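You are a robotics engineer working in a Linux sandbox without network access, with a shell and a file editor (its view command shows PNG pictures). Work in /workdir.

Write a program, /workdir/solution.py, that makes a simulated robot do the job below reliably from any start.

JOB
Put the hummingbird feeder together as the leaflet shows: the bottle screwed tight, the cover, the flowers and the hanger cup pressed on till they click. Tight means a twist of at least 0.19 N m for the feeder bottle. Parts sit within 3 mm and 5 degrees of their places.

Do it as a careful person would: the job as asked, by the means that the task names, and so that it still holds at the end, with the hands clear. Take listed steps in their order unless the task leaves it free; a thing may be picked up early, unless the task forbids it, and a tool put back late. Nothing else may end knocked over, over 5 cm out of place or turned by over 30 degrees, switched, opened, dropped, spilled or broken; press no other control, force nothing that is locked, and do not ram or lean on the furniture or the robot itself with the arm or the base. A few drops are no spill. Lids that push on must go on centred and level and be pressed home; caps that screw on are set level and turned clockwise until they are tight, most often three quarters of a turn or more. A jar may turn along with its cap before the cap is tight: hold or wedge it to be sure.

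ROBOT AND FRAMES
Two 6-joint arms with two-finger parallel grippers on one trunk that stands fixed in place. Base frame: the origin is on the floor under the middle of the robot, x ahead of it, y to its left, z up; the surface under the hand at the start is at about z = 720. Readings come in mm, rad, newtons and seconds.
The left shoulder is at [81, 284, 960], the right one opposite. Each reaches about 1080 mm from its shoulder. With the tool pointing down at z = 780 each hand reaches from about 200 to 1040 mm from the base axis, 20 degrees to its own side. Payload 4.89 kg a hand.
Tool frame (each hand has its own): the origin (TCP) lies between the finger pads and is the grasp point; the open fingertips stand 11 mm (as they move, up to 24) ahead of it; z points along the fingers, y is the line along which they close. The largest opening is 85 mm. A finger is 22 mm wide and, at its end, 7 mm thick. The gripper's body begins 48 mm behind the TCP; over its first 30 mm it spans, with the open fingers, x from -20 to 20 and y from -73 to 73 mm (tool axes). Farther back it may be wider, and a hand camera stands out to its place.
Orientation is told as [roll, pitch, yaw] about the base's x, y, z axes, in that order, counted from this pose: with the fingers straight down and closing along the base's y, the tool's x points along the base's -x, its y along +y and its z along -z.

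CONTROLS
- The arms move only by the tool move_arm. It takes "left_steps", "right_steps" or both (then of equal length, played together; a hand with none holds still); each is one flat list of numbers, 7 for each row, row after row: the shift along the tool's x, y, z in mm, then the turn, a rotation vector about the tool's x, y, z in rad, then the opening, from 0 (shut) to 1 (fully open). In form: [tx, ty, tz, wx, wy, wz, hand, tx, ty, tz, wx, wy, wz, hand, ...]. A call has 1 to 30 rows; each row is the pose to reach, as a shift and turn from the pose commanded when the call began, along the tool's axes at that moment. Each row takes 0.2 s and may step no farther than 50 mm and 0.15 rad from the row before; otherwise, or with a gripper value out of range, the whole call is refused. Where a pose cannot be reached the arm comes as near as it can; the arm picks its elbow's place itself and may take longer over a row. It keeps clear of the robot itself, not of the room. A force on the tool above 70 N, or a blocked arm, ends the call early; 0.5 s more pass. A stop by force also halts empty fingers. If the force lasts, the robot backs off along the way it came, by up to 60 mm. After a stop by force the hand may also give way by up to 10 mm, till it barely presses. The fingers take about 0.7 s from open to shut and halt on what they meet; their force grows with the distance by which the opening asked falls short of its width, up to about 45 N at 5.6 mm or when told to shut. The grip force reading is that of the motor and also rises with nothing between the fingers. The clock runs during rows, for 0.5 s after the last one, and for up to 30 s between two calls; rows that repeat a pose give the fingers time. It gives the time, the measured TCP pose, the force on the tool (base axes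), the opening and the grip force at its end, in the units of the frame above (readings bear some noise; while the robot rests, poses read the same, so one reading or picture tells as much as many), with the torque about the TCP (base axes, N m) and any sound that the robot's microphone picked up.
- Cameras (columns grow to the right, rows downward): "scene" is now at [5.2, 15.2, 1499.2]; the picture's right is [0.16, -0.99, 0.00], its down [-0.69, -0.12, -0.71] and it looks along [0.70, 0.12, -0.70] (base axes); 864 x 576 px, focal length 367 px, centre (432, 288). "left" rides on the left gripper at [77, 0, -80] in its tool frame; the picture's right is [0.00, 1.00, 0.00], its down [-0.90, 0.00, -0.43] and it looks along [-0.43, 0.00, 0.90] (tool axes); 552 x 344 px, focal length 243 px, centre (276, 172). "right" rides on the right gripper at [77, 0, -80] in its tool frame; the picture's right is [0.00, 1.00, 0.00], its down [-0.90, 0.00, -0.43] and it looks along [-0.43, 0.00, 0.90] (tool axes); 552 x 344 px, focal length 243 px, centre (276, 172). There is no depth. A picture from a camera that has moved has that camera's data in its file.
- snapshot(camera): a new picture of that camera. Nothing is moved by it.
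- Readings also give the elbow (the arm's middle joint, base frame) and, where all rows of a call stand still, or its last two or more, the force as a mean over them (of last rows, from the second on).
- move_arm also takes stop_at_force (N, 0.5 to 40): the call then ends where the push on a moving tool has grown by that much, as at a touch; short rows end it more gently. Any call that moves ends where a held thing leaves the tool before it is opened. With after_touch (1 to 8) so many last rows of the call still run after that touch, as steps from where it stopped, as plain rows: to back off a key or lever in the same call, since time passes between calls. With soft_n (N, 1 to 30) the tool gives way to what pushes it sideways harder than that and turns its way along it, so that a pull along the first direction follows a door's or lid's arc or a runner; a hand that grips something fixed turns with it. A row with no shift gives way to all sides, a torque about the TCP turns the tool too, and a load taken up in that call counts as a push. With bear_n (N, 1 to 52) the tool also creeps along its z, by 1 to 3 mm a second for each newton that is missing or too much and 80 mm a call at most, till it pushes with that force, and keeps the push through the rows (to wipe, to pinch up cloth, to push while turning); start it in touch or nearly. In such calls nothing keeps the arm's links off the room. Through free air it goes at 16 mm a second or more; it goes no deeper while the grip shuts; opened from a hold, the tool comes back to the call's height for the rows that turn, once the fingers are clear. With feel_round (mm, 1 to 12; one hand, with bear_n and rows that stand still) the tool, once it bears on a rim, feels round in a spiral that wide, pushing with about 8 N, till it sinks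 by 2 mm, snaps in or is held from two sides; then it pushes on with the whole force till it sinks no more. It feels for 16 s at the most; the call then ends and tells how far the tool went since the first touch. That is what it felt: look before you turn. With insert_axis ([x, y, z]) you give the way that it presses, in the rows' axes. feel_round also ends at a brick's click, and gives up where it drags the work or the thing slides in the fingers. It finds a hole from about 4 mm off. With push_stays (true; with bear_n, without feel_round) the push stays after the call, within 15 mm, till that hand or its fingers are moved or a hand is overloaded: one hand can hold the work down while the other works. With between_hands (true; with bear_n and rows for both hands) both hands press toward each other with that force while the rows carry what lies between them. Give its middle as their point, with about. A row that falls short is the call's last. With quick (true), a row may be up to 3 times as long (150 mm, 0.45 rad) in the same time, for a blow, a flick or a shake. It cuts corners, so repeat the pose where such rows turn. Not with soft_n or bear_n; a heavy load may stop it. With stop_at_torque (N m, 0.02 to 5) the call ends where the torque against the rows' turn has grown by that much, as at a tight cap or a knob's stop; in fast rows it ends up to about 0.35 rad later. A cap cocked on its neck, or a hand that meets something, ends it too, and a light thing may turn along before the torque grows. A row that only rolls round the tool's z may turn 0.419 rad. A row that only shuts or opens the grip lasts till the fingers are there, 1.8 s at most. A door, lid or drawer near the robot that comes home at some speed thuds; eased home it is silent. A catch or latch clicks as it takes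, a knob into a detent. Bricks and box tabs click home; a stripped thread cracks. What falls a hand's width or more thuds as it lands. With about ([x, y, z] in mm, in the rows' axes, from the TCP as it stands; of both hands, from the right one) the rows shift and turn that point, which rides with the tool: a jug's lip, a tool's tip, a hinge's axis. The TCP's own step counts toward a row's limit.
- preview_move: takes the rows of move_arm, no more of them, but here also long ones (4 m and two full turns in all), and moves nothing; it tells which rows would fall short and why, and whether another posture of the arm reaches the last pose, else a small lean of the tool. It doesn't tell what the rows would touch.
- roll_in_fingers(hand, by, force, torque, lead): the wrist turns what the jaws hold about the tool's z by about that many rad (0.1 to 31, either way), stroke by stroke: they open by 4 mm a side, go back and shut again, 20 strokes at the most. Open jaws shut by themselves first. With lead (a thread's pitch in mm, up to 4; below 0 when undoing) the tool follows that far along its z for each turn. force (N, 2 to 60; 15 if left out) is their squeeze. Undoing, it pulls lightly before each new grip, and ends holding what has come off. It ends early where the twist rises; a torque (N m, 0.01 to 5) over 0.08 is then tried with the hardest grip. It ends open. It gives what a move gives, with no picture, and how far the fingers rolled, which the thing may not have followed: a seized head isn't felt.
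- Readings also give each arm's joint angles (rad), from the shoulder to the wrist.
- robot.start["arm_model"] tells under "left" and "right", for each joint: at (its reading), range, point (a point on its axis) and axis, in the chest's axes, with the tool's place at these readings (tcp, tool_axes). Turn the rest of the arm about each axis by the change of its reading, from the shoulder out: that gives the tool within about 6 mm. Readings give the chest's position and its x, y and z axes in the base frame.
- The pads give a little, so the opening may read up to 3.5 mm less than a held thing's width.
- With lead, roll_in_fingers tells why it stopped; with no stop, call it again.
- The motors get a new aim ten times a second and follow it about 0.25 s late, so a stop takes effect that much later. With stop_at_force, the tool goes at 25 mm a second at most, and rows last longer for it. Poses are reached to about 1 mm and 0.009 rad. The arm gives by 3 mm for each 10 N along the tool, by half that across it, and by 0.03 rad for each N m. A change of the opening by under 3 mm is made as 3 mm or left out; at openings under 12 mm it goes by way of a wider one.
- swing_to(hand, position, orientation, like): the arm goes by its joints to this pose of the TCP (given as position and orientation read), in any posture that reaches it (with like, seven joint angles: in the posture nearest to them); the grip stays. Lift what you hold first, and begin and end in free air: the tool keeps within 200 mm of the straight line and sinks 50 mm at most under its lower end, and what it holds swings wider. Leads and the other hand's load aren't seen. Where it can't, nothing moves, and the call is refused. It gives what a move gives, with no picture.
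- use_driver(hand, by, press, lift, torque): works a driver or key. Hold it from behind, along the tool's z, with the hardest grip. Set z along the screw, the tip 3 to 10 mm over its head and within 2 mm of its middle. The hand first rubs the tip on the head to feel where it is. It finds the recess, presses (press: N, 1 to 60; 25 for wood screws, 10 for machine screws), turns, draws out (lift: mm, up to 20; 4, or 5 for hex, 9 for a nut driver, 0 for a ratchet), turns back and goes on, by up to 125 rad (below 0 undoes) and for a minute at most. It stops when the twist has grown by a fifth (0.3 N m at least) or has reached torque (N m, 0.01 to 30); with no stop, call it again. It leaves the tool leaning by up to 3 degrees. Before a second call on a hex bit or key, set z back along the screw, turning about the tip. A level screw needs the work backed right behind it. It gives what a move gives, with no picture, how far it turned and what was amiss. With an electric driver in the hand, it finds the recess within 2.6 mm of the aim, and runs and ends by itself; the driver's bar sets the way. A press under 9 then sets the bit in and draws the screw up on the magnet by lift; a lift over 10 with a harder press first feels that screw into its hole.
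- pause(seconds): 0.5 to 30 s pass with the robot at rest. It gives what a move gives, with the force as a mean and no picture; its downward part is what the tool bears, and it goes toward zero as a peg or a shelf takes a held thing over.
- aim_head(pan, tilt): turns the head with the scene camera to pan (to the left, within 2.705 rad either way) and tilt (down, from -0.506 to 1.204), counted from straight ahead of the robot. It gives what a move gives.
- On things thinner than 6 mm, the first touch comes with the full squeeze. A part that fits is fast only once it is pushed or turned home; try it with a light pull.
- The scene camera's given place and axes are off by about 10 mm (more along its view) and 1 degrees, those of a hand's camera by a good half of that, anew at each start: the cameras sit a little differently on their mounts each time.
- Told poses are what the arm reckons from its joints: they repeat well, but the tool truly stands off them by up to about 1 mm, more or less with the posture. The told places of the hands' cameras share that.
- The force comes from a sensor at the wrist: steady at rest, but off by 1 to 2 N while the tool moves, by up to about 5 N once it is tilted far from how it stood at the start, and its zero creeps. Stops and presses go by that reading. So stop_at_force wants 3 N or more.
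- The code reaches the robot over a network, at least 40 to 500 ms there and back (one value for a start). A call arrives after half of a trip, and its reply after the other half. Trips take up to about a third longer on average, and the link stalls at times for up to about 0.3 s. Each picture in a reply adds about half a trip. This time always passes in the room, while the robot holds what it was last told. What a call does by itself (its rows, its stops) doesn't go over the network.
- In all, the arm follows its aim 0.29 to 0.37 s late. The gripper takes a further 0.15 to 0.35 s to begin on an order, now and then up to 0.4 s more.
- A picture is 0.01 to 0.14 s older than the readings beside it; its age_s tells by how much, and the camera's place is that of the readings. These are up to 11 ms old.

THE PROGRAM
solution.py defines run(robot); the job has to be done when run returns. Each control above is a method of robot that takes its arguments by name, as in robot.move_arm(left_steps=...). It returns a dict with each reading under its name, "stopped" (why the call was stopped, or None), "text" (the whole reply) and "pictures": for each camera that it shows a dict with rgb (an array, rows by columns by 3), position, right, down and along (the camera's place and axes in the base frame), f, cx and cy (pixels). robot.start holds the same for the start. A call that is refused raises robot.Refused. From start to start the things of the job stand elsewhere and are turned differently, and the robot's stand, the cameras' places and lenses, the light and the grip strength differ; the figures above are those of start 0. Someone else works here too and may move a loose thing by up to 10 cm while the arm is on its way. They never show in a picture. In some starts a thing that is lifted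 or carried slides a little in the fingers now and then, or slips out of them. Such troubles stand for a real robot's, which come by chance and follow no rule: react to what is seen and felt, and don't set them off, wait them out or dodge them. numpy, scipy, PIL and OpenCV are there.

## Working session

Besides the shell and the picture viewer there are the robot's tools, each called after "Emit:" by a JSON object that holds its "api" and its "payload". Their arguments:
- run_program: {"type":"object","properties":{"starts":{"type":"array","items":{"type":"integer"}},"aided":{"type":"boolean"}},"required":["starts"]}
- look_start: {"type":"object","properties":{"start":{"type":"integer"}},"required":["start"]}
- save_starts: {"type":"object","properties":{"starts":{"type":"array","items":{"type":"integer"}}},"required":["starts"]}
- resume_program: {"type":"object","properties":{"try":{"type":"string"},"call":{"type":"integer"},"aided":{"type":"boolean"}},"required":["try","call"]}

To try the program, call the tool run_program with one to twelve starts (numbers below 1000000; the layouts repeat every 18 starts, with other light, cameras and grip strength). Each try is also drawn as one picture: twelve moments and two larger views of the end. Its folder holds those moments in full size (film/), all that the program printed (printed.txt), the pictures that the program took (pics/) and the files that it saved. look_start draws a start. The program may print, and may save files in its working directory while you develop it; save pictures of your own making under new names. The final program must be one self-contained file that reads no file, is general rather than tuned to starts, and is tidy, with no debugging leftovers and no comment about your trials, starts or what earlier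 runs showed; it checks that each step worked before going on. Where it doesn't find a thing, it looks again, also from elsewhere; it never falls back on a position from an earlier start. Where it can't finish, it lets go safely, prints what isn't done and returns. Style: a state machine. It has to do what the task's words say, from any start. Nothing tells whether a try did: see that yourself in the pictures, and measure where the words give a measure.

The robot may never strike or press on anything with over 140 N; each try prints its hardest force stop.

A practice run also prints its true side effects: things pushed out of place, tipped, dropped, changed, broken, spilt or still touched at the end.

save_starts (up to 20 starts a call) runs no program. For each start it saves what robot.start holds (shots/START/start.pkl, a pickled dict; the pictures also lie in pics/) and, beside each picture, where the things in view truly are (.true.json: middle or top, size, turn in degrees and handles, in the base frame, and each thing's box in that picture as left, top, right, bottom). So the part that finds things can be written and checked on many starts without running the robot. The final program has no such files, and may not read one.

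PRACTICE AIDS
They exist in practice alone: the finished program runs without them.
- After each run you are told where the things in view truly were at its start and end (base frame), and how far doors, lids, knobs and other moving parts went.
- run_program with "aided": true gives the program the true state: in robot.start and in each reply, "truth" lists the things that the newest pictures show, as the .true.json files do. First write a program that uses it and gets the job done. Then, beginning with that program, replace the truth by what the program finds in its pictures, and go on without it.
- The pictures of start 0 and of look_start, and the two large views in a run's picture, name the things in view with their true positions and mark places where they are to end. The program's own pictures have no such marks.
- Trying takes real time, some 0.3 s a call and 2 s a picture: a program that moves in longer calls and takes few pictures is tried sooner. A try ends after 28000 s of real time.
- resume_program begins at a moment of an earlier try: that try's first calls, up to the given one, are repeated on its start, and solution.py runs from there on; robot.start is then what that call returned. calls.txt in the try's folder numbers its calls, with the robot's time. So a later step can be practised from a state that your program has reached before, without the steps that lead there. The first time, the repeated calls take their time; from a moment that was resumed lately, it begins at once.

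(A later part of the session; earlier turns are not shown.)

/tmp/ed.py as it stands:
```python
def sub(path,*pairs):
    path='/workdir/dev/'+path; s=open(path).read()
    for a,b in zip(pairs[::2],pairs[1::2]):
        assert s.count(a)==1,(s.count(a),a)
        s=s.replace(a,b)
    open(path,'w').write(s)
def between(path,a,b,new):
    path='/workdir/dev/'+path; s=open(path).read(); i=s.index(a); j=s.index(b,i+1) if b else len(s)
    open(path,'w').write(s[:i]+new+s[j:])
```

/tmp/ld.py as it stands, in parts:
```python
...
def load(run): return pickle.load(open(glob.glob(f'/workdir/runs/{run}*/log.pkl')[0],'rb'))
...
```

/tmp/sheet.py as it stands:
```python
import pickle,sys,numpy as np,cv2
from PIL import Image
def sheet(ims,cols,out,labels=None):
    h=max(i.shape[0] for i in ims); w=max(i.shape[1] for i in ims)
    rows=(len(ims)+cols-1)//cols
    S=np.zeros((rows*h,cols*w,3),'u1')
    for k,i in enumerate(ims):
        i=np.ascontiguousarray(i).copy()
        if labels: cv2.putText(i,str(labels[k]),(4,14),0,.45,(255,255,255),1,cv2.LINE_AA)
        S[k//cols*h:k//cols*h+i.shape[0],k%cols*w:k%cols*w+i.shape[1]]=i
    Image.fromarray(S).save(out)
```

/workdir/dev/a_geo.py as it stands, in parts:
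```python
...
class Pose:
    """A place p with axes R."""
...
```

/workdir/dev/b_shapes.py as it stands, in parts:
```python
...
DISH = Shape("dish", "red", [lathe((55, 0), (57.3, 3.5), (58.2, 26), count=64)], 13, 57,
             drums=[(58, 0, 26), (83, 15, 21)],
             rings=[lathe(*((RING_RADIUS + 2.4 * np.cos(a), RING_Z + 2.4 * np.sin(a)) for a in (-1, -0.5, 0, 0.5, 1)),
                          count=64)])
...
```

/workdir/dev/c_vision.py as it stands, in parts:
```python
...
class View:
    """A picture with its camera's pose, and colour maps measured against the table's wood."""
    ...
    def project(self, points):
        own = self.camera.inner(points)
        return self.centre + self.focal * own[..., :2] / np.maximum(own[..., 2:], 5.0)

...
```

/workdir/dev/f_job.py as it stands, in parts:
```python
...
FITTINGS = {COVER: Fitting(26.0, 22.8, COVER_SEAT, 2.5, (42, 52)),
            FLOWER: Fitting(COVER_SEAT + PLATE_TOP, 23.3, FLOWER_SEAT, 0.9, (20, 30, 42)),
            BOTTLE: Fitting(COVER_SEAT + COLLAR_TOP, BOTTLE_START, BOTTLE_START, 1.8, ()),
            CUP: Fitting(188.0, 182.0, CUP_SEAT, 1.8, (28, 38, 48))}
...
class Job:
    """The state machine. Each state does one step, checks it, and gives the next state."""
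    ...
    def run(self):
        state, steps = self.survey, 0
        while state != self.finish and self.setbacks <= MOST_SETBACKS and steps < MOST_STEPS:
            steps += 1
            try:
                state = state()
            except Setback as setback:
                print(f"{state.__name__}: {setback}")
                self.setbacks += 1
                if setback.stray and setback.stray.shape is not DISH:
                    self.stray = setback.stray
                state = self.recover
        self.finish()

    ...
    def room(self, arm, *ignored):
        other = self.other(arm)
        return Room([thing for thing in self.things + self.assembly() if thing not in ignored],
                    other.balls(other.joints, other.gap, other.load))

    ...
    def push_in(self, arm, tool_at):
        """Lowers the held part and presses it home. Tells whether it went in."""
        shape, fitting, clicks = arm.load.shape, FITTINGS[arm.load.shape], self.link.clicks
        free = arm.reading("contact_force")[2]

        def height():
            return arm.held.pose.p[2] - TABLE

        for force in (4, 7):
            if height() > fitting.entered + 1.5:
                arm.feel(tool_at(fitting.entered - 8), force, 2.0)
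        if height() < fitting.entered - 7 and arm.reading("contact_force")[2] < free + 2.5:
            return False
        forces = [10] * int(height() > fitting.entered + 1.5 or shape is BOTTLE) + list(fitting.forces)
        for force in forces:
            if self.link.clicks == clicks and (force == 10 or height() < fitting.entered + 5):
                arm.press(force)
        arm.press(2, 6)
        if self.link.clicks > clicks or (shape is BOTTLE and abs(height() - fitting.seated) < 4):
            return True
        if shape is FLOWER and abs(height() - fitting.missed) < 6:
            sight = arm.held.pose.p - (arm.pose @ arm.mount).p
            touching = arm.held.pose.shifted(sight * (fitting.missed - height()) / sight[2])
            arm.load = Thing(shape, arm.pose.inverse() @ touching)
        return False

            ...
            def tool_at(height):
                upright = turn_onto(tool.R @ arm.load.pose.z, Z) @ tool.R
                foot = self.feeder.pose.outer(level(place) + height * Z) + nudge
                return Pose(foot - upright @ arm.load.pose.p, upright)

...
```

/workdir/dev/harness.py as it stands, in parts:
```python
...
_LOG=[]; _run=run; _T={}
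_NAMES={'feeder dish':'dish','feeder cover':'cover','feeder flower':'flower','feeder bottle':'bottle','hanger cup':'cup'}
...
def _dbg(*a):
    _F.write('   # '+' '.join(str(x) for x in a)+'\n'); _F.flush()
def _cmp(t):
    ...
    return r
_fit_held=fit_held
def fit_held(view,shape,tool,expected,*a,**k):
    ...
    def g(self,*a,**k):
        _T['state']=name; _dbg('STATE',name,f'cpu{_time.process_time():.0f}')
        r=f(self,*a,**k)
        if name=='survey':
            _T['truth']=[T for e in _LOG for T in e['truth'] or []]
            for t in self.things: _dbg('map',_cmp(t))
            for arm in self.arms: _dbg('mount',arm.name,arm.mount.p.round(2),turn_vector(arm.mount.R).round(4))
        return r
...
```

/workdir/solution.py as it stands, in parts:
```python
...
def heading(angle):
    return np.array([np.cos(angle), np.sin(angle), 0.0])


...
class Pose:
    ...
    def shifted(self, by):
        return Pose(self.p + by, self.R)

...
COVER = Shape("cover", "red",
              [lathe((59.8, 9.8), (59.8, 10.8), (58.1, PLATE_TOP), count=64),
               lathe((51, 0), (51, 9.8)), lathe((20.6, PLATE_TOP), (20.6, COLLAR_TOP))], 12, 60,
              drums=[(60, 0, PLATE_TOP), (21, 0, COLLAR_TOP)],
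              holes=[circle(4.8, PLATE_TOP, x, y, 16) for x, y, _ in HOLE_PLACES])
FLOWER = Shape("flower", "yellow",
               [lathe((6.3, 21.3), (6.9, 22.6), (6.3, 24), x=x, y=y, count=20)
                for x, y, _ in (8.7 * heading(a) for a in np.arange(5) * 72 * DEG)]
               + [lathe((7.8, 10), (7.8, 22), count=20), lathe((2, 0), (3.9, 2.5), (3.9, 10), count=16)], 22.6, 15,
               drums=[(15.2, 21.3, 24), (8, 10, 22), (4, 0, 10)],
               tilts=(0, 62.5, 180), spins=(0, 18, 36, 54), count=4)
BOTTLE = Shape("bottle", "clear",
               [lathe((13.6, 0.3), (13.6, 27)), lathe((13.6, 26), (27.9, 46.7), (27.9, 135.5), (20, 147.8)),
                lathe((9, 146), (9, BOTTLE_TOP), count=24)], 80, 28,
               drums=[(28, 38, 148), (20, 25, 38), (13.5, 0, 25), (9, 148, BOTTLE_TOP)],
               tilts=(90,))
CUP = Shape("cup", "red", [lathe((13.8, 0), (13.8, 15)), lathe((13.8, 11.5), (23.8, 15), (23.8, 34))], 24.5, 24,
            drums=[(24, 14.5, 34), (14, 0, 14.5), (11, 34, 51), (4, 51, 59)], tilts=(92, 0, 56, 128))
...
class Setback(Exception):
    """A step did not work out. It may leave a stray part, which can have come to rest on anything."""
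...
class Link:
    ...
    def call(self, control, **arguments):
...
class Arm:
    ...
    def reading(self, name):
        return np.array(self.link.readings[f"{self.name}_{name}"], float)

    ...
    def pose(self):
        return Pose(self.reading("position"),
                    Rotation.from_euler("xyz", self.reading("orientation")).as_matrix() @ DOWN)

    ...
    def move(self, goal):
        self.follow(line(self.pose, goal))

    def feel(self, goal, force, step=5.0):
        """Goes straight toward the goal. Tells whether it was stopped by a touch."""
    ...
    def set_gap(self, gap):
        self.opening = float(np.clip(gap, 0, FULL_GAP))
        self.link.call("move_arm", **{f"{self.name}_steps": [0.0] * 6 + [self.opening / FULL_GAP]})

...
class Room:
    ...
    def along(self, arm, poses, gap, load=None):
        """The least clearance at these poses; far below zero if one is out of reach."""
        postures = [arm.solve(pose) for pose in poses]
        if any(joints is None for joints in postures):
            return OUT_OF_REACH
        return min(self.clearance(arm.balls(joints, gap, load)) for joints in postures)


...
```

```bash
cd /workdir; cat > /tmp/e1.py <<'E'
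exec(open('/tmp/ed.py').read())
sub('f_job.py','''        for force in (4, 7):
            if height() > fitting.entered + 1.5:
                arm.feel(tool_at(fitting.entered - 8), force, 2.0)
        if height() < fitting.entered - 7 and arm.reading("contact_force")[2] < free + 2.5:
            return False
''','''        for force in (4, 7):
            if height() > fitting.entered + 1.5 and not arm.feel(tool_at(fitting.entered - 8), force, 2.0):
                return self.link.clicks > clicks
''','''        free = arm.reading("contact_force")[2]
''','')
E
python3 /tmp/e1.py
cat > dev/inject.py <<'E'

# ==== dev fault injection: the harness lets go of parts near the feeder
MOST_SETBACKS=14
_INJ={}
_line_up=Job.line_up
def _inj_line_up(self,arm,tool_at):
    if 'rng' not in _INJ:
        _INJ['rng']=np.random.default_rng(int(abs(self.link.robot.start['left_position'][0]*10+self.link.robot.start['pictures']['scene']['f']*1000)))
        _INJ['left']={COVER:1,FLOWER:3,BOTTLE:1,CUP:1}
    rng,shape=_INJ['rng'],arm.load.shape
    _line_up(self,arm,tool_at)
    if _INJ['left'][shape]>0 and not _INJ.get('skip'):
        _INJ['left'][shape]-=1; _INJ['skip']=True
        d=rng.choice([0,1,1])*rng.uniform(3,{FLOWER:25,COVER:60,BOTTLE:30,CUP:20}[shape])*heading(rng.uniform(0,7)); up=rng.uniform(4,22)
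        goal=arm.pose.shifted(d+up*Z)
        if self.room(arm).along(arm,[goal],arm.gap+16,arm.load)<2: goal=arm.pose.shifted(d+(up+22)*Z)
        arm.move(arm.pose.shifted((goal.p[2]-arm.pose.p[2])*Z)); arm.move(goal)
        thing=arm.held; arm.load=None
        _dbg('INJECT',shape.name,(goal.p-tool_at(FITTINGS[shape].missed).p).round(0))
        arm.set_gap(arm.gap+16); self.link.call('pause',seconds=1.0)
        raise Setback(f'INJECTED drop of the {shape.name}',thing)
    _INJ['skip']=False
Job.line_up=_inj_line_up
E
cat > dev/build.sh <<'E'
#!/bin/bash
# build.sh [dev [inject]]  -> solution.py
cd /workdir; cat dev/[a-f]_*.py > solution.py
[ "$1" = dev ] && cat dev/harness.py >> solution.py
[ -n "$2" ] && cat dev/$2.py >> solution.py
python3 -c "import ast;ast.parse(open('solution.py').read())" && wc -l solution.py
E
python3 - <<'E'
p='/workdir/dev/harness.py'; s=open(p).read()
s=s.replace('''_fit_held=fit_held''','''_strays=detect_strays
def detect_strays(views,shape,near,guesses):
    r=_strays(views,shape,near,guesses)
    _T['truth']=[T for e in _LOG[-len(views):] for T in e['truth'] or []] if views else []
    _LOG[-1]['search']=dict(shape=shape.name,near=near,guesses=[(g.p,g.R) for g in guesses],views=[(v.camera.p,v.camera.R,v.hidden>0.5,v.wood) for v in views])
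    for t in r: _dbg('pic',len(_LOG)-1,'stray',_cmp(t),'propped' if t.propped else '')
    seen={(tuple(T['centre']),T['tilt']) for T in _T['truth'] if _NAMES.get(T['name'])==shape.name}
    _dbg('true',shape.name,sorted(seen)[:6],len(views),'views')
    return r
_fit_held=fit_held''')
open(p,'w').write(s)
E
dev/build.sh dev inject
```

```text
2041 solution.py
```

Emit:
{"api": "run_program", "payload": {"starts": [37,39,41], "aided": true}}

```text
start 37: the program ran to its end; ended at 301 s after 112 calls; force stops 0; side effects: hf cover is still touched; picture: runs/023_start37/film.png
truly, at the start (base frame, mm): feeder dish middle [723.0, 312.0, 733.0], turned -47.0 degrees; feeder cover middle [956.0, 282.0, 736.0], turned 78.0 degrees; feeder flower middle [657.0, 18.0, 732.0], turned 119.0 degrees; feeder flower middle [852.0, -332.0, 732.0], turned 161.0 degrees; feeder flower middle [703.0, -181.0, 732.0], turned 139.0 degrees; feeder flower middle [926.0, -310.0, 732.0], turned -144.0 degrees; feeder bottle middle [957.0, 37.0, 748.0], turned -23.0 degrees; hanger cup middle [891.0, 513.0, 744.0], turned 153.0 degrees; flower block middle [825.0, -165.0, 729.0], turned -90.0 degrees; bottle block middle [960.0, -120.0, 732.0], turned -90.0 degrees
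truly, at the end (base frame, mm): feeder dish middle [659.0, 161.0, 733.0], turned -62.0 degrees; feeder cover middle [719.0, 169.0, 778.0], turned 90.0 degrees; feeder flower middle [657.0, 18.0, 732.0], turned 119.0 degrees; feeder flower middle [852.0, -332.0, 732.0], turned 161.0 degrees; feeder flower middle [703.0, -181.0, 732.0], turned 139.0 degrees; feeder flower middle [926.0, -310.0, 732.0], turned -144.0 degrees; feeder bottle middle [957.0, 37.0, 748.0], turned -23.0 degrees; hanger cup middle [891.0, 513.0, 744.0], turned 153.0 degrees; flower block middle [825.0, -165.0, 729.0], turned -90.0 degrees; bottle block middle [960.0, -120.0, 732.0], turned -90.0 degrees
pick: the cover has slipped out of the fingers
Traceback (most recent call last):
  File "solution.py", line 2015, in run
    try: _run(robot)
         ~~~~^^^^^^^
  File "solution.py", line 1929, in run
    Job(robot).run()
    ~~~~~~~~~~~~~~^^
  File "solution.py", line 1313, in run
    state = state()
  File "solution.py", line 1990, in g
    r=f(self,*a,**k)
  File "solution.py", line 1759, in mount
    self.line_up(arm, tool_at)
    ~~~~~~~~~~~~^^^^^^^^^^^^^^
  File "solution.py", line 2037, in _inj_line_up
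    _dbg('INJECT',shape.name,(goal.p-tool_at(FITTINGS[shape].missed).p).round(0))
                                     ~~~~~~~^^^^^^^^^^^^^^^^^^^^^^^^
  File "solution.py", line 1755, in tool_at
    upright = turn_onto(tool.R @ arm.load.pose.z, Z) @ tool.R
                                 ^^^^^^^^^^^^^
AttributeError: 'NoneType' object has no attribute 'pose'

start 39: the program ran to its end; ended at 168 s after 62 calls; force stops 0; side effects: hf cover is still touched; picture: runs/023_start39/film.png
truly, at the start (base frame, mm): feeder dish middle [822.0, 170.0, 733.0], turned 30.0 degrees; feeder cover middle [627.0, 278.0, 736.0], turned 4.0 degrees; feeder flower middle [905.0, -144.0, 732.0], turned 136.0 degrees; feeder flower middle [896.0, -1.0, 732.0], turned -67.0 degrees; feeder flower middle [677.0, 16.0, 732.0], turned 159.0 degrees; feeder flower middle [841.0, -229.0, 732.0], turned 47.0 degrees; feeder bottle middle [744.0, -81.0, 748.0], turned 1.0 degrees; hanger cup middle [647.0, 158.0, 744.0], turned 165.0 degrees; flower block middle [675.0, -115.0, 729.0], turned -90.0 degrees; bottle block middle [810.0, -70.0, 732.0], turned -90.0 degrees
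truly, at the end (base frame, mm): feeder dish middle [539.0, 60.0, 733.0], turned 41.0 degrees; feeder cover middle [585.0, 24.0, 774.0], turned 10.0 degrees; feeder flower middle [905.0, -144.0, 732.0], turned 136.0 degrees; feeder flower middle [841.0, -229.0, 732.0], turned 47.0 degrees; feeder bottle middle [744.0, -81.0, 748.0], turned 1.0 degrees; hanger cup middle [647.0, 158.0, 744.0], turned 165.0 degrees; flower block middle [675.0, -115.0, 729.0], turned -90.0 degrees; bottle block middle [810.0, -70.0, 732.0], turned -90.0 degrees
Traceback (most recent call last):
  File "solution.py", line 2015, in run
    try: _run(robot)
         ~~~~^^^^^^^
  File "solution.py", line 1929, in run
    Job(robot).run()
    ~~~~~~~~~~~~~~^^
  File "solution.py", line 1313, in run
    state = state()
  File "solution.py", line 1990, in g
    r=f(self,*a,**k)
  File "solution.py", line 1759, in mount
    self.line_up(arm, tool_at)
    ~~~~~~~~~~~~^^^^^^^^^^^^^^
  File "solution.py", line 2037, in _inj_line_up
    _dbg('INJECT',shape.name,(goal.p-tool_at(FITTINGS[shape].missed).p).round(0))
                                     ~~~~~~~^^^^^^^^^^^^^^^^^^^^^^^^
  File "solution.py", line 1755, in tool_at
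    upright = turn_onto(tool.R @ arm.load.pose.z, Z) @ tool.R
                                 ^^^^^^^^^^^^^
AttributeError: 'NoneType' object has no attribute 'pose'

start 41: the program ran to its end; ended at 175 s after 62 calls; force stops 0; side effects: hf cover is still touched; picture: runs/023_start41/film.png
truly, at the start (base frame, mm): feeder dish middle [803.0, 206.0, 733.0], turned -91.0 degrees; feeder cover middle [669.0, 433.0, 736.0], turned -47.0 degrees; feeder flower middle [624.0, 202.0, 732.0], turned 90.0 degrees; feeder flower middle [984.0, 120.0, 732.0], turned -40.0 degrees; feeder flower middle [638.0, 73.0, 732.0], turned 48.0 degrees; feeder flower middle [670.0, 135.0, 732.0], turned -133.0 degrees; feeder bottle middle [847.0, -151.0, 748.0], turned -164.0 degrees; hanger cup middle [854.0, 394.0, 744.0], turned 95.0 degrees; flower block middle [725.0, -15.0, 729.0], turned -90.0 degrees; bottle block middle [860.0, 30.0, 732.0], turned -90.0 degrees
truly, at the end (base frame, mm): feeder dish middle [560.0, -61.0, 733.0], turned -100.0 degrees; feeder cover middle [560.0, -61.0, 774.0], turned -71.0 degrees; feeder flower middle [624.0, 202.0, 732.0], turned 90.0 degrees; feeder flower middle [638.0, 73.0, 732.0], turned 48.0 degrees; feeder flower middle [670.0, 135.0, 732.0], turned -133.0 degrees; feeder bottle middle [847.0, -151.0, 748.0], turned -164.0 degrees; flower block middle [725.0, -15.0, 729.0], turned -90.0 degrees
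Traceback (most recent call last):
  File "solution.py", line 2015, in run
    try: _run(robot)
         ~~~~^^^^^^^
  File "solution.py", line 1929, in run
    Job(robot).run()
    ~~~~~~~~~~~~~~^^
  File "solution.py", line 1313, in run
    state = state()
  File "solution.py", line 1990, in g
    r=f(self,*a,**k)
  File "solution.py", line 1759, in mount
    self.line_up(arm, tool_at)
    ~~~~~~~~~~~~^^^^^^^^^^^^^^
  File "solution.py", line 2037, in _inj_line_up
    _dbg('INJECT',shape.name,(goal.p-tool_at(FITTINGS[shape].missed).p).round(0))
                                     ~~~~~~~^^^^^^^^^^^^^^^^^^^^^^^^
  File "solution.py", line 1755, in tool_at
    upright = turn_onto(tool.R @ arm.load.pose.z, Z) @ tool.R
                                 ^^^^^^^^^^^^^
AttributeError: 'NoneType' object has no attribute 'pose'
```

```bash
cd /workdir; grep -B4 "left the tool" runs/023_start37/trace.txt | cut -c1-170; python3 - <<'E'
p='/workdir/dev/inject.py'; s=open(p).read()
a="        thing=arm.held; arm.load=None\n"
b="        _dbg('INJECT',shape.name,(goal.p-tool_at(FITTINGS[shape].missed).p).round(0))\n"
s=s.replace(a+b,b+a); open(p,'w').write(s)
exec(open('/tmp/ed.py').read())
sub('f_job.py','''            except Setback as setback:
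                print(f"{state.__name__}: {setback}")
                self.setbacks += 1
                if setback.stray and setback.stray.shape is not DISH:
                    self.stray = setback.stray
                state = self.recover
''','''            except Exception as trouble:
                print(f"{state.__name__}: {trouble}")
                self.setbacks += 1
                if isinstance(trouble, Setback) and trouble.stray and trouble.stray.shape is not DISH:
                    self.stray = trouble.stray
                state = self.recover
''')
p='/workdir/dev/harness.py'; s=open(p).read()
s=s.replace("        r=f(self,*a,**k)\n","""        try: r=f(self,*a,**k)
        except Setback: raise
        except Exception: print('BUG',_tb.format_exc()[-500:]); raise
""")
open(p,'w').write(s)
E
dev/build.sh dev inject
```

```text
48 t148.4 move_arm left n3 {} p[948.3, 282.6, 812.6] F[-0.4, -0.6, 0.1] Tz0.03 gap62.4  
49 t151.7 move_arm left n12 {'stop_at_force': 7} p[953.4, 282.9, 758.6] F[-0.4, -0.9, 0.1] Tz0.04 gap62.4  
51 t154.2 move_arm left n1 {} p[953.4, 282.9, 758.8] F[-0.4, -0.6, 0.1] Tz0.03 gap42.0  
52 t155.6 move_arm left n3 {} p[953.4, 282.9, 770.1] F[-0.2, -0.9, -0.7] Tz0.02 gap42.0  
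53 t156.9 move_arm left n4 {} p[946.6, 282.1, 836.6] F[-0.2, -1.1, -0.4] Tz0.02 gap30.8 stopped in row 4 (left hand): the held thing left the tool; the comman 
2043 solution.py
```

Emit:
{"api": "run_program", "payload": {"starts": [37,39,41], "aided": true}}

```text
start 37: the program ran to its end; ended at 1989 s after 785 calls; force stops 0; side effects: hf flower on the floor; picture: runs/024_start37/film.png
truly, at the start (base frame, mm): feeder dish middle [723.0, 312.0, 733.0], turned -47.0 degrees; feeder cover middle [956.0, 282.0, 736.0], turned 78.0 degrees; feeder flower middle [657.0, 18.0, 732.0], turned 119.0 degrees; feeder flower middle [852.0, -332.0, 732.0], turned 161.0 degrees; feeder flower middle [703.0, -181.0, 732.0], turned 139.0 degrees; feeder flower middle [926.0, -310.0, 732.0], turned -144.0 degrees; feeder bottle middle [957.0, 37.0, 748.0], turned -23.0 degrees; hanger cup middle [891.0, 513.0, 744.0], turned 153.0 degrees; flower block middle [825.0, -165.0, 729.0], turned -90.0 degrees; bottle block middle [960.0, -120.0, 732.0], turned -90.0 degrees
truly, at the end (base frame, mm): feeder dish middle [656.0, 162.0, 733.0], turned -63.0 degrees; feeder cover middle [656.0, 162.0, 756.0], turned 58.0 degrees; feeder flower middle [696.0, 171.0, 754.0], turned -66.0 degrees; feeder flower middle [665.0, 122.0, 754.0], turned -123.0 degrees; feeder flower middle [616.0, 152.0, 754.0], turned 149.0 degrees; feeder flower middle [555.0, -103.0, 12.0], turned -72.0 degrees; feeder bottle middle [957.0, 37.0, 748.0], turned -23.0 degrees; hanger cup middle [891.0, 513.0, 744.0], turned 153.0 degrees
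pick: the dish has slipped out of the fingers
mount: INJECTED drop of the cover
the cover is on: it clicked
mount: INJECTED drop of the flower
mount: INJECTED drop of the flower
the flower is on: it clicked
mount: INJECTED drop of the flower
the flower is on: it clicked
the flower is on: it clicked
choose: no flower is to be seen
choose: no flower is to be seen
choose: no flower is to be seen
choose: no flower is to be seen
choose: no flower is to be seen
choose: no flower is to be seen
choose: no flower is to be seen
choose: no flower is to be seen
choose: no flower is to be seen
choose: no flower is to be seen
not done: 1 flowers are not in; the bottle is not screwed tight; the hanger cup is not on

start 39: the program ran to its end; ended at 1496 s after 657 calls; force stops 0; side effects: none; picture: runs/024_start39/film.png
truly, at the start (base frame, mm): feeder dish middle [822.0, 170.0, 733.0], turned 30.0 degrees; feeder cover middle [627.0, 278.0, 736.0], turned 4.0 degrees; feeder flower middle [905.0, -144.0, 732.0], turned 136.0 degrees; feeder flower middle [896.0, -1.0, 732.0], turned -67.0 degrees; feeder flower middle [677.0, 16.0, 732.0], turned 159.0 degrees; feeder flower middle [841.0, -229.0, 732.0], turned 47.0 degrees; feeder bottle middle [744.0, -81.0, 748.0], turned 1.0 degrees; hanger cup middle [647.0, 158.0, 744.0], turned 165.0 degrees; flower block middle [675.0, -115.0, 729.0], turned -90.0 degrees; bottle block middle [810.0, -70.0, 732.0], turned -90.0 degrees
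truly, at the end (base frame, mm): feeder dish middle [543.0, 60.0, 733.0], turned 39.0 degrees; feeder cover middle [543.0, 60.0, 756.0], turned 9.0 degrees; feeder flower middle [567.0, 93.0, 754.0], turned -151.0 degrees; feeder flower middle [509.0, 84.0, 754.0], turned -56.0 degrees; feeder flower middle [576.0, 36.0, 754.0], turned 173.0 degrees; feeder flower middle [518.0, 27.0, 754.0], turned 107.0 degrees; feeder bottle middle [543.0, 60.0, 831.0], turned -110.0 degrees; hanger cup middle [543.0, 60.0, 931.0], turned -144.0 degrees
mount: INJECTED drop of the cover
the cover is on: it clicked
mount: INJECTED drop of the flower
the flower is on: it clicked
mount: INJECTED drop of the flower
mount: INJECTED drop of the flower
the flower is on: it clicked
the flower is on: it clicked
the flower is on: it clicked
mount: INJECTED drop of the bottle
the bottle is in the collar
the bottle took 3.0 turns and 0.34 N m; it stands -0.6 mm off its seat
mount: INJECTED drop of the cup
the cup is on: it clicked
the feeder is put together

start 41: the program ran to its end; ended at 2105 s after 880 calls; force stops 0; side effects: none; picture: runs/024_start41/film.png
truly, at the start (base frame, mm): feeder dish middle [803.0, 206.0, 733.0], turned -91.0 degrees; feeder cover middle [669.0, 433.0, 736.0], turned -47.0 degrees; feeder flower middle [624.0, 202.0, 732.0], turned 90.0 degrees; feeder flower middle [984.0, 120.0, 732.0], turned -40.0 degrees; feeder flower middle [638.0, 73.0, 732.0], turned 48.0 degrees; feeder flower middle [670.0, 135.0, 732.0], turned -133.0 degrees; feeder bottle middle [847.0, -151.0, 748.0], turned -164.0 degrees; hanger cup middle [854.0, 394.0, 744.0], turned 95.0 degrees; flower block middle [725.0, -15.0, 729.0], turned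 -90.0 degrees; bottle block middle [860.0, 30.0, 732.0], turned -90.0 degrees
truly, at the end (base frame, mm): feeder dish middle [593.0, -60.0, 733.0], turned 121.0 degrees; feeder cover middle [593.0, -60.0, 756.0], turned 150.0 degrees; feeder flower middle [553.0, -70.0, 754.0], turned -105.0 degrees; feeder flower middle [649.0, -24.0, 747.0], turned -9.0 degrees; feeder flower middle [524.0, -87.0, 747.0], turned 113.0 degrees; feeder flower middle [582.0, -20.0, 754.0], turned 95.0 degrees; feeder bottle middle [847.0, -151.0, 748.0], turned -164.0 degrees; hanger cup middle [854.0, 394.0, 744.0], turned 95.0 degrees
mount: INJECTED drop of the cover
the cover is on: it clicked
mount: INJECTED drop of the flower
pick: the flower has slipped out of the fingers
the flower is on: it clicked
mount: INJECTED drop of the flower
mount: the feeder is not where it was
mount: INJECTED drop of the flower
mount: the feeder is not where it was
mount: the flower did not go in
choose: no hand can take the flower
mount: the feeder is not where it was
choose: no hand can take the flower
the flower is on: it clicked
choose: no hand can take the flower
choose: no hand can take the flower
choose: no hand can take the flower
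choose: no hand can take the flower
not done: 2 flowers are not in; the bottle is not screwed tight; the hanger cup is not on
```

```bash
cd /workdir; for s in 37 39 41; do echo == $s; /tmp/tr 024_start$s | grep -n "INJECT \|stray\|^true \|PRINT\|thud" | cut -c1-200 | head -48; done
```

```text
== 37
22:PRINT pick: the dish has slipped out of the fingers
56:INJECT cover [58. 9. 15.]
58:PRINT mount: INJECTED drop of the cover
79:pic 46 stray cover [747. 174. 750.] tilt16.1 s0.77 ERR[-0.1 0.1 -1. ] truetilt17 propped
80:true cover [((747.0, 174.0, 751.0), 17)] 4 views
94:PRINT the cover is on: it clicked
106:INJECT flower [-7. 3. 12.]
108:PRINT mount: INJECTED drop of the flower
128:pic 73 stray flower [611. 153. 763.] tilt3.7 s0.87 ERR[ 0.6 0.8 -0.2] truetilt0 propped
129:true flower [((610.0, 152.0, 763.0), 0), ((703.0, -181.0, 732.0), 0), ((852.0, -332.0, 732.0), 0), ((926.0, -310.0, 732.0), 0)] 4 views
148:INJECT flower [-4. -1. 23.]
150:PRINT mount: INJECTED drop of the flower
170:pic 97 stray flower [658. 197. 760.] tilt61.1 s0.79 ERR[-0.7 -0.6 0.1] truetilt63 propped
171:true flower [((659.0, 198.0, 760.0), 63), ((703.0, -181.0, 732.0), 0), ((852.0, -332.0, 732.0), 0), ((926.0, -310.0, 732.0), 0)] 4 views
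185:PRINT the flower is on: it clicked
198:INJECT flower [13. -7. 21.]
199:341 t823.3 pause right n0 {'seconds': 1.0} p[629.0, 147.3, 809.2] F[0.0, 0.6, -0.5] Tz0.02 gap45.6 ['heard: thud, thud']
200:PRINT mount: INJECTED drop of the flower
218:true flower [((555.0, -103.0, 12.0), 180), ((696.0, 171.0, 754.0), 0), ((703.0, -181.0, 732.0), 0), ((852.0, -332.0, 732.0), 0)] 4 views
232:PRINT the flower is on: it clicked
246:PRINT the flower is on: it clicked
248:PRINT choose: no flower is to be seen
264:true flower [((555.0, -103.0, 12.0), 180), ((616.0, 152.0, 754.0), 0), ((665.0, 122.0, 754.0), 0), ((696.0, 171.0, 754.0), 0)] 4 views
266:PRINT choose: no flower is to be seen
282:true flower [((555.0, -103.0, 12.0), 180), ((616.0, 152.0, 754.0), 0), ((665.0, 122.0, 754.0), 0), ((696.0, 171.0, 754.0), 0)] 4 views
284:PRINT choose: no flower is to be seen
300:true flower [((555.0, -103.0, 12.0), 180), ((616.0, 152.0, 754.0), 0), ((665.0, 122.0, 754.0), 0), ((696.0, 171.0, 754.0), 0)] 4 views
302:PRINT choose: no flower is to be seen
318:true flower [((555.0, -103.0, 12.0), 180), ((616.0, 152.0, 754.0), 0), ((665.0, 122.0, 754.0), 0), ((696.0, 171.0, 754.0), 0)] 4 views
320:PRINT choose: no flower is to be seen
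336:true flower [((555.0, -103.0, 12.0), 180), ((616.0, 152.0, 754.0), 0), ((665.0, 122.0, 754.0), 0), ((696.0, 171.0, 754.0), 0)] 4 views
338:PRINT choose: no flower is to be seen
354:true flower [((555.0, -103.0, 12.0), 180), ((616.0, 152.0, 754.0), 0), ((665.0, 122.0, 754.0), 0), ((696.0, 171.0, 754.0), 0)] 4 views
356:PRINT choose: no flower is to be seen
372:true flower [((555.0, -103.0, 12.0), 180), ((616.0, 152.0, 754.0), 0), ((665.0, 122.0, 754.0), 0), ((696.0, 171.0, 754.0), 0)] 4 views
374:PRINT choose: no flower is to be seen
390:true flower [((555.0, -103.0, 12.0), 180), ((616.0, 152.0, 754.0), 0), ((665.0, 122.0, 754.0), 0), ((696.0, 171.0, 754.0), 0)] 4 views
392:PRINT choose: no flower is to be seen
408:true flower [((555.0, -103.0, 12.0), 180), ((616.0, 152.0, 754.0), 0), ((665.0, 122.0, 754.0), 0), ((696.0, 171.0, 754.0), 0)] 4 views
410:PRINT choose: no flower is to be seen
412:PRINT not done: 1 flowers are not in; the bottle is not screwed tight; the hanger cup is not on
== 39
34:INJECT cover [ 46. -37. 12.]
36:PRINT mount: INJECTED drop of the cover
57:pic 33 stray cover [601. 9. 752.] tilt18.4 s0.71 ERR[-0.4 0.6 0.3] truetilt19 propped
58:true cover [((601.0, 8.0, 752.0), 19)] 4 views
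74:PRINT the cover is on: it clicked
86:INJECT flower [-0. -0. 15.]
88:PRINT mount: INJECTED drop of the flower
107:pic 60 stray flower [573. 39. 756.] tilt2.7 s0.85 ERR[1. 0.3 0.9] truetilt0 propped
108:true flower [((572.0, 39.0, 755.0), 0), ((841.0, -229.0, 732.0), 0), ((896.0, -1.0, 732.0), 0), ((905.0, -144.0, 732.0), 0)] 4 views
123:PRINT the flower is on: it clicked
135:INJECT flower [-2. 4. 21.]
137:PRINT mount: INJECTED drop of the flower
155:pic 87 stray flower [500. 89. 761.] tilt66.2 s0.83 ERR[-0.5 0.6 0.5] truetilt66 propped
156:true flower [((500.0, 88.0, 760.0), 66), ((574.0, 38.0, 754.0), 0), ((841.0, -229.0, 732.0), 0), ((905.0, -144.0, 732.0), 0)] 4 views
177:INJECT flower [-0. -0. 13.]
179:PRINT mount: INJECTED drop of the flower
197:pic 112 stray flower [510. 82. 754.] tilt2.2 s0.86 ERR[0.6 0.3 0.4] truetilt0 propped
198:true flower [((509.0, 82.0, 754.0), 0), ((575.0, 37.0, 754.0), 0), ((841.0, -229.0, 732.0), 0), ((905.0, -144.0, 732.0), 0)] 4 views
212:PRINT the flower is on: it clicked
227:PRINT the flower is on: it clicked
241:PRINT the flower is on: it clicked
261:INJECT bottle [ 0. -0. 24.]
263:PRINT mount: INJECTED drop of the bottle
279:pic 154 stray bottle [405. 29. 748.] tilt90.4 s0.78 ERR[-0.7 -0.3 -0.4] truetilt90 
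280:true bottle [((406.0, 29.0, 748.0), 90)] 4 views
295:PRINT the bottle is in the collar
309:PRINT the bottle took 3.0 turns and 0.34 N m; it stands -0.6 mm off its seat
329:INJECT cup [ 14. -11. 20.]
330:588 t1334.0 left n1 {} p[553.4, 48.9, 955.7] F[-0.3, 2.2, -0.9] Tz-0.18 gap63.6 ['heard: thud']
332:PRINT mount: INJECTED drop of the cup
347:true cup [((888.0, 212.0, 744.0), 90)] 4 views
362:PRINT the cup is on: it clicked
368:PRINT the feeder is put together
== 41
34:INJECT cover [ 0. -0. 11.]
36:PRINT mount: INJECTED drop of the cover
56:pic 33 stray cover [560. -61. 757.] tilt0.3 s0.80 ERR[-0.1 0.2 -0.3] truetilt0 propped
57:true cover [((560.0, -61.0, 757.0), 0)] 4 views
71:PRINT the cover is on: it clicked
85:INJECT flower [ 5. -2. 11.]
87:PRINT mount: INJECTED drop of the flower
106:pic 60 stray flower [566. -16. 760.] tilt62.5 s0.82 ERR[ 1. -0.9 -0.3] truetilt63 propped
107:true flower [((565.0, -15.0, 760.0), 63), ((624.0, 202.0, 732.0), 0), ((670.0, 135.0, 732.0), 0), ((984.0, 120.0, 732.0), 0)] 4 views
114:PRINT pick: the flower has slipped out of the fingers
134:pic 77 stray flower [631. -85. 748.] tilt114.7 s0.68 ERR[ 0.7 -0.3 1.1] truetilt112 propped
135:true flower [((624.0, 202.0, 732.0), 0), ((630.0, -85.0, 747.0), 112), ((670.0, 135.0, 732.0), 0), ((984.0, 120.0, 732.0), 0)] 4 views
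150:PRINT the flower is on: it clicked
162:INJECT flower [ 0. 0. 17.]
164:PRINT mount: INJECTED drop of the flower
182:pic 104 stray flower [542. -97. 754.] tilt0.5 s0.84 ERR[-0.2 -0.2 0.3] truetilt0 propped
183:pic 104 stray flower [631. -85. 748.] tilt113.8 s0.72 ERR[ 1. -0.1 1.3] truetilt113 propped
184:true flower [((542.0, -97.0, 754.0), 0), ((578.0, -24.0, 755.0), 0), ((630.0, -85.0, 747.0), 113), ((984.0, 120.0, 732.0), 0)] 4 views
199:PRINT mount: the feeder is not where it was
240:INJECT flower [-6. 8. 41.]
242:PRINT mount: INJECTED drop of the flower
260:pic 150 stray flower [ 764. -314. 754.] tilt1.3 s0.86 ERR[ 0.2 0.4 -0.1] truetilt0 propped
261:pic 150 stray flower [ 761. -174. 728.] tilt63.1 s0.74 ERR[-1.4 0.4 -1. ] truetilt63 
262:true flower [((762.0, -174.0, 729.0), 63), ((764.0, -314.0, 754.0), 0), ((828.0, -263.0, 755.0), 0), ((849.0, -340.0, 747.0), 111)] 4 views
277:PRINT mount: the feeder is not where it was
332:PRINT mount: the flower did not go in
348:PRINT choose: no hand can take the flower
366:pic 217 stray flower [ 623. -179. 754.] tilt0.6 s0.84 ERR[-0.2 -0. 0.4] truetilt0 propped
367:pic 217 stray flower [ 647. -266. 748.] tilt113.3 s0.80 ERR[-0.6 -0.9 0.9] truetilt113 propped
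368:true flower [((623.0, -179.0, 754.0), 0), ((648.0, -265.0, 747.0), 113), ((662.0, -125.0, 747.0), 144), ((701.0, -205.0, 755.0), 0)] 4 views
385:PRINT mount: the feeder is not where it was
401:PRINT choose: no hand can take the flower
420:pic 252 stray flower [ 602. -100. 755.] tilt0.5 s0.82 ERR[ 0.2 -0.4 0.2] truetilt0 propped
421:pic 252 stray flower [647. -25. 749.] tilt146.6 s0.77 ERR[-1.2 -0.8 1.6] truetilt146 propped
422:true flower [((523.0, -89.0, 747.0), 114), ((581.0, -21.0, 754.0), 0), ((602.0, -100.0, 755.0), 0), ((648.0, -24.0, 747.0), 146)] 4 views
444:PRINT the flower is on: it clicked
446:PRINT choose: no hand can take the flower
464:pic 276 stray flower [522. -88. 748.] tilt112.4 s0.82 ERR[-1.5 -0.6 1.2] truetilt113 propped
465:true flower [((524.0, -87.0, 747.0), 113), ((553.0, -70.0, 754.0), 0), ((582.0, -20.0, 754.0), 0), ((649.0, -24.0, 747.0), 145)] 4 views
467:PRINT choose: no hand can take the flower
485:pic 291 stray flower [648. -24. 748.] tilt143.0 s0.77 ERR[-1.2 -0.2 1.3] truetilt145 propped
486:pic 291 stray flower [522. -88. 748.] tilt113.2 s0.75 ERR[-1.8 -1.3 0.7] truetilt113 propped
487:true flower [((524.0, -87.0, 747.0), 113), ((553.0, -70.0, 754.0), 0), ((582.0, -20.0, 754.0), 0), ((649.0, -24.0, 747.0), 145)] 4 views
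489:PRINT choose: no hand can take the flower
507:pic 306 stray flower [648. -24. 749.] tilt145.7 s0.77 ERR[-0.9 -0.1 2. ] truetilt145 propped
508:pic 306 stray flower [522. -88. 748.] tilt111.5 s0.75 ERR[-1.7 -1. 0.6] truetilt113 propped
509:true flower [((524.0, -87.0, 747.0), 113), ((553.0, -70.0, 754.0), 0), ((582.0, -20.0, 754.0), 0), ((649.0, -24.0, 747.0), 145)] 4 views
511:PRINT choose: no hand can take the flower
```

```bash
cd /workdir; /tmp/tr 024_start41 108 114; /tmp/tr 024_start41 160 166;  /tmp/tr 024_start41 185 203; cat > /tmp/t41.py <<'E'
exec(open('/tmp/ld.py').read())
L=load('024_start41')
def crops(k,pt,s=4,h=60):
    e=L[k]; S=e['search']; ims=[]
    for j,(p,R,hid,wood) in enumerate(S['views']):
        ee=L[k-len(S['views'])+1+j]; v=View(ee['pic'],Pose(p,R),wood)
        c=v.project(np.array(pt,float)).astype(int); im=cv2.copyMakeBorder(v.rgb.astype('u1'),h*3,h*3,h*3,h*3,0)
        ims.append(cv2.resize(im[c[1]+2*h:c[1]+4*h,c[0]+2*h-20:c[0]+4*h+20],None,fx=3,fy=3,interpolation=cv2.INTER_CUBIC))
    return ims
sheet(crops(306,(590,-60,750),h=66),2,'/tmp/o.png',list(range(4)))
E
python3 /tmp/t41.py
```

```text
STATE choose cpu80
STATE approach cpu86
STATE pick cpu86
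190 t484.1 right n13 {'saf': 7} p[572.5, -19.3, 794.6] F[0.0, 0.0, 1.7] Tz0.04 gap13.6 
194 t488.6 right n4 {} p[591.6, -28.9, 872.6] F[-0.3, -0.4, 0.8] Tz-0.03 gap0.0 STOP 4 (right hand): the held thing left the tool; the comma 
195 t490.1 pause right n0 {'seconds': 0.8} p[591.5, -28.8, 872.4] F[-0.3, -0.7, 1.1] Tz-0.04 gap0.0 
PRINT pick: the flower has slipped out of the fingers
pic 89 held flower [578. -24. 774.] tilt1.0 s0.89 ERR[-0.5 -0.7 0.1] truetilt1 seen0.65 surp1.6 dfoot [ 0.2 -0.3 -0.2] dang 1.0 foot [577.7 -23.8 762.1]
pic 89 feeder True dish [560. -60. 733.] tilt0.0 s0.00 ERR[-0.1 -0.3 0. ] truetilt0 yaw154.0 off x0.35 y0.09 z42.1
INJECT flower [ 0. 0. 17.]
276 t677.4 pause right n0 {'seconds': 1.0} p[578.4, -22.8, 806.6] F[-0.8, -0.2, -1.0] Tz-0.01 gap45.2 
PRINT mount: INJECTED drop of the flower
STATE recover cpu113
STATE survey cpu113
STATE choose cpu129
STATE approach cpu130
STATE pick cpu131
321 t803.3 right n12 {'saf': 7} p[541.7, -97.3, 780.9] F[-0.4, -0.2, 0.7] Tz0.02 gap46.4 
pic 107 held flower [540. -99. 835.] tilt0.7 s0.92 ERR[-0.7 -2. 1.6] truetilt0 seen0.62 surp1.6 dfoot [ 2. -0.1 0.1] dang 2.4 foot [540.3 -98.9 822.6]
STATE mount cpu131
pic 109 held flower [579. -49. 817.] tilt0.9 s0.86 ERR[-1.2 -1. 2.1] truetilt1 seen0.64 surp0.7 dfoot [0.1 0.2 0.1] dang 0.9 foot [578.6 -49. 805.1]
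pic 109 feeder False dish [560. -60. 733.] tilt0.0 s0.00 ERR[-34. -50. -60.] truetilt1 yaw-26.5 off x19.78 y16.39 z85.1
pic 110 held flower [542. -97. 958.] tilt0.7 s0.88 ERR[-1.3 -1.6 2. ] truetilt1 seen0.64 surp0.7 dfoot [ 0.1 -0.1 0.1] dang 0.5 foot [541.6 -96.8 946. ]
pic 111 held flower [580. -50. 818.] tilt0.3 s0.90 ERR[-1.4 -1.6 1.9] truetilt1 seen0.64 surp0.4 dfoot [-0. 0.1 0.1] dang 0.3 foot [579.6 -49.5 805.9]
pic 111 feeder False dish [560. -60. 733.] tilt0.0 s0.00 ERR[-35. -50. -62.] truetilt1 yaw-26.5 off x19.61 y17.49 z85.9
pic 112 held flower [ 487. -53. 1058.] tilt0.2 s0.90 ERR[-1. -0.8 1.4] truetilt1 seen0.64 surp0.4 dfoot [-0. -0.1 0.1] dang 0.2 foot [ 487. -52.7 1046.4]
pic 113 held flower [542. -98. 788.] tilt0.7 s0.91 ERR[-0.8 -0.9 1.8] truetilt1 seen0.64 surp0.6 dfoot [ 0.1 -0.1 0. ] dang 0.3 foot [542.2 -98. 775.8]
pic 113 feeder False dish [560. -60. 733.] tilt0.0 s0.00 ERR[ 3. -1. -31.] truetilt2 yaw-26.5 off x0.74 y1.33 z55.8
PRINT mount: the feeder is not where it was
STATE recover cpu131
STATE lay_down cpu131
339 t829.8 right n9 {'saf': 5} p[681.5, -219.4, 781.5] F[-1.0, -0.6, 1.5] Tz0.05 gap29.3 STOP 5 
STATE survey cpu131
```

View /tmp/o.png

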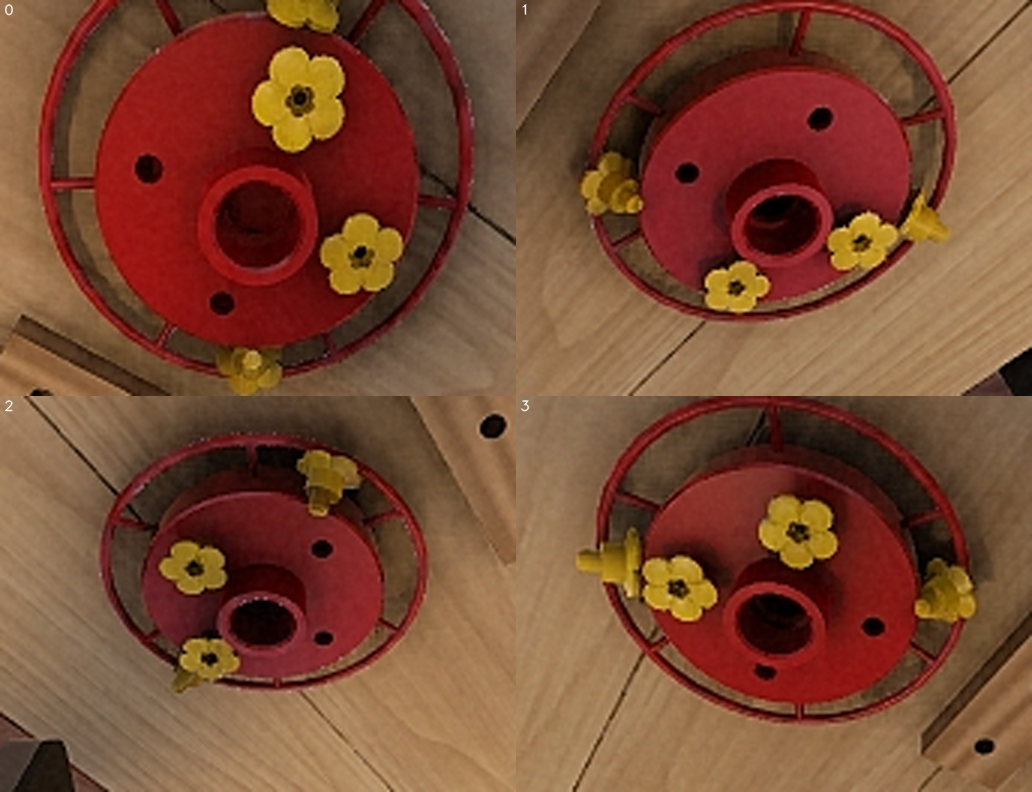

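```bash
cd /workdir; grep -B8 "flower has slipped" runs/024_start41/trace.txt | cut -c1-130; grep -h "gap[23]\.[0-9] " runs/02[2-4]*/trace.txt | grep " n1 " | cut -c1-120 | head; grep -B4 "dish has slipped" runs/024_start37/trace.txt | cut -c1-150; cat dev/sim.py | head -60
```

```text
   # STATE pick cpu86
188 t479.3 move_arm right n3 {} p[591.1, -28.6, 872.6] F[-0.1, -0.2, 1.1] Tz0.01 gap13.6  
189 t480.7 move_arm right n3 {} p[585.8, -26.2, 849.4] F[-0.1, -0.5, 1.7] Tz0.0 gap13.6  
190 t484.1 move_arm right n13 {'stop_at_force': 7} p[572.5, -19.3, 794.6] F[0.0, 0.0, 1.7] Tz0.04 gap13.6  
192 t485.9 move_arm right n1 {} p[572.5, -19.4, 794.8] F[-0.2, 0.4, 2.1] Tz0.06 gap3.2  
193 t487.3 move_arm right n3 {} p[572.3, -19.5, 807.0] F[0.1, -0.7, 1.2] Tz-0.03 gap3.2  
194 t488.6 move_arm right n4 {} p[591.6, -28.9, 872.6] F[-0.3, -0.4, 0.8] Tz-0.03 gap0.0 stopped in row 4 (right hand): the held t
195 t490.1 pause right n0 {'seconds': 0.8} p[591.5, -28.8, 872.4] F[-0.3, -0.7, 1.1] Tz-0.04 gap0.0  
   # PRINT pick: the flower has slipped out of the fingers
37 t140.8 move_arm left n1 {} p[851.7, 147.4, 756.9] F[-1.4, -0.1, 0.0] Tz0.03 gap3.9  
124 t289.8 move_arm left n1 {} p[668.7, -48.4, 763.6] F[1.2, -0.2, 0.9] Tz0.07 gap3.2  
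37 t137.1 move_arm left n1 {} p[797.2, 289.0, 757.6] F[0.8, 1.2, 1.1] Tz0.07 gap3.3  
192 t485.9 move_arm right n1 {} p[572.5, -19.4, 794.8] F[-0.2, 0.4, 2.1] Tz0.06 gap3.2  
37 t128.3 move_arm left n1 {} p[713.7, 367.6, 757.1] F[-0.9, -0.5, 0.7] Tz0.01 gap4.1  
38 t129.7 move_arm left n3 {} p[713.8, 367.6, 769.1] F[-0.7, -1.0, -1.3] Tz-0.02 gap4.1  
39 t131.0 move_arm left n4 {} p[720.8, 368.3, 835.7] F[-0.7, -0.6, -0.2] Tz-0.02 gap0.0 stopped in row 4 (left hand): the held thing left the tool; th
40 t132.4 pause right n0 {'seconds': 0.8} p[449.2, -599.2, 1081.7] F[0.8, 0.2, -0.7] Tz0.01 gap85.2  
   # PRINT pick: the dish has slipped out of the fingers
"""Offline planning test: kinematics only, vision replaced by the known layout."""
import os; os.environ['OMP_NUM_THREADS']='1'; os.environ['OPENBLAS_NUM_THREADS']='1'
exec(open('/tmp/ld.py').read())
import json, io, contextlib, copy
cv2.setNumThreads(1)
START=pickle.load(open('/workdir/shots/0/start.pkl','rb'))
class Refused(Exception): pass
class Fake:
    Refused=Refused
    def __init__(s): s.start=copy.copy(START); s.rows=0
    def rep(s,**k): return dict(text='',stopped=None,**k)
    def pause(s,**k): return s.rep()
    def aim_head(s,**k): return s.rep()
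    def move_arm(s,**a):
        arm=s.job.arms['right_steps' in a]; rows=np.reshape(a[arm.name+'_steps'],(-1,7)); assert len(rows)<=30
        prev=Pose(); p0=arm.pose
        for r in rows:
            q=Pose(r[:3],turn(r[3:6])); roll=abs((prev.inverse()@q).z[2])>0.99999
            if length(q.p-prev.p)>50 or q.angle_to(prev)>(0.419 if roll else 0.15): raise Refused('step too long')
            prev=q
        s.rows+=len(rows); p=p0@prev
        global JOINT_LOW,JOINT_HIGH
        lo,hi=JOINT_LOW,JOINT_HIGH; JOINT_LOW,JOINT_HIGH=lo-.25,hi+.3
        j=arm.solve(p); JOINT_LOW,JOINT_HIGH=lo,hi
        if j is None: return dict(s.rep(),stopped='unreachable')
        gap=rows[-1,6]*85
        if gap==0 and s.job.grasp and s.job.state=='pick' or arm.load and gap==0: gap=s.job.grasp.width
        n=arm.name
        return s.rep(**{n+'_position':p.p,n+'_orientation':Rotation.from_matrix(p.R@DOWN).as_euler('xyz'),n+'_finger_gap':gap,n+'_joint angles':np.insert(j,2,0)})
BLANK=dict(START['pictures']['left']); _V=View(BLANK,told(BLANK))
def look(arm):
    v=object.__new__(View); v.__dict__=dict(_V.__dict__,camera=arm.pose@arm.mount)
    return v.without([arm.pose.outer(s) for s in finger_solids(arm.gap)],3)
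Arm.look=look
def feel(arm,goal,force,step=5):
    arm.move(goal.shifted(6*Z) if force==5 and step==2 else goal); return False
Arm.feel=feel
class SimJob(Job):
    def survey(s):
        for arm in s.arms: s.park(arm); arm.calibrated=True; arm.set_gap(85)
        if s.feeder is None:
            s.feeder=s.layout[0]; s.things=s.layout[1:]; s.dish_placed=is_good_place(s.feeder.pose.p,s.things)
        else: s.setbacks=99
        return s.choose
    def look_for_part(s,arm,reach): return True
    def refit(s,view,pose): return Fit(pose,1,1,0)
    def look_at_load(s,arm): return arm.look().without(solids_of(arm.held),3)
    def track_feeder(s,view,slack=8):
        v=s.without_mounted(view,BOTTLE,CUP); seen=v.shows(v.project(s.feeder.pose.outer(np.vstack([circle(RING_RADIUS,RING_Z),circle(58,26)])))).mean()
        if slack==8 and s.state=='mount': s.seen.append((s.arm.load.shape.name[0:2],round(seen,2)))
        return True if seen>.17 or s.tight else None
    def spot_feeder(s,view): return True
    def push_in(s,arm,tool_at): arm.move(tool_at(FITTINGS[arm.load.shape].seated)); return True
    def measure_bottle(s,arm):
        arm.opening=85; s.travel(arm,s.over_bottle(arm,BOTTLE_START+BOTTLE_TOP+60,0)); return BOTTLE_SEAT
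    def turn_bottle(s,arm,h):
        arm.opening=72; arm.move(s.over_bottle(arm,h+124,0)); return .35,18
    def inspect(s):
        s.done=True
        global overlaps
```

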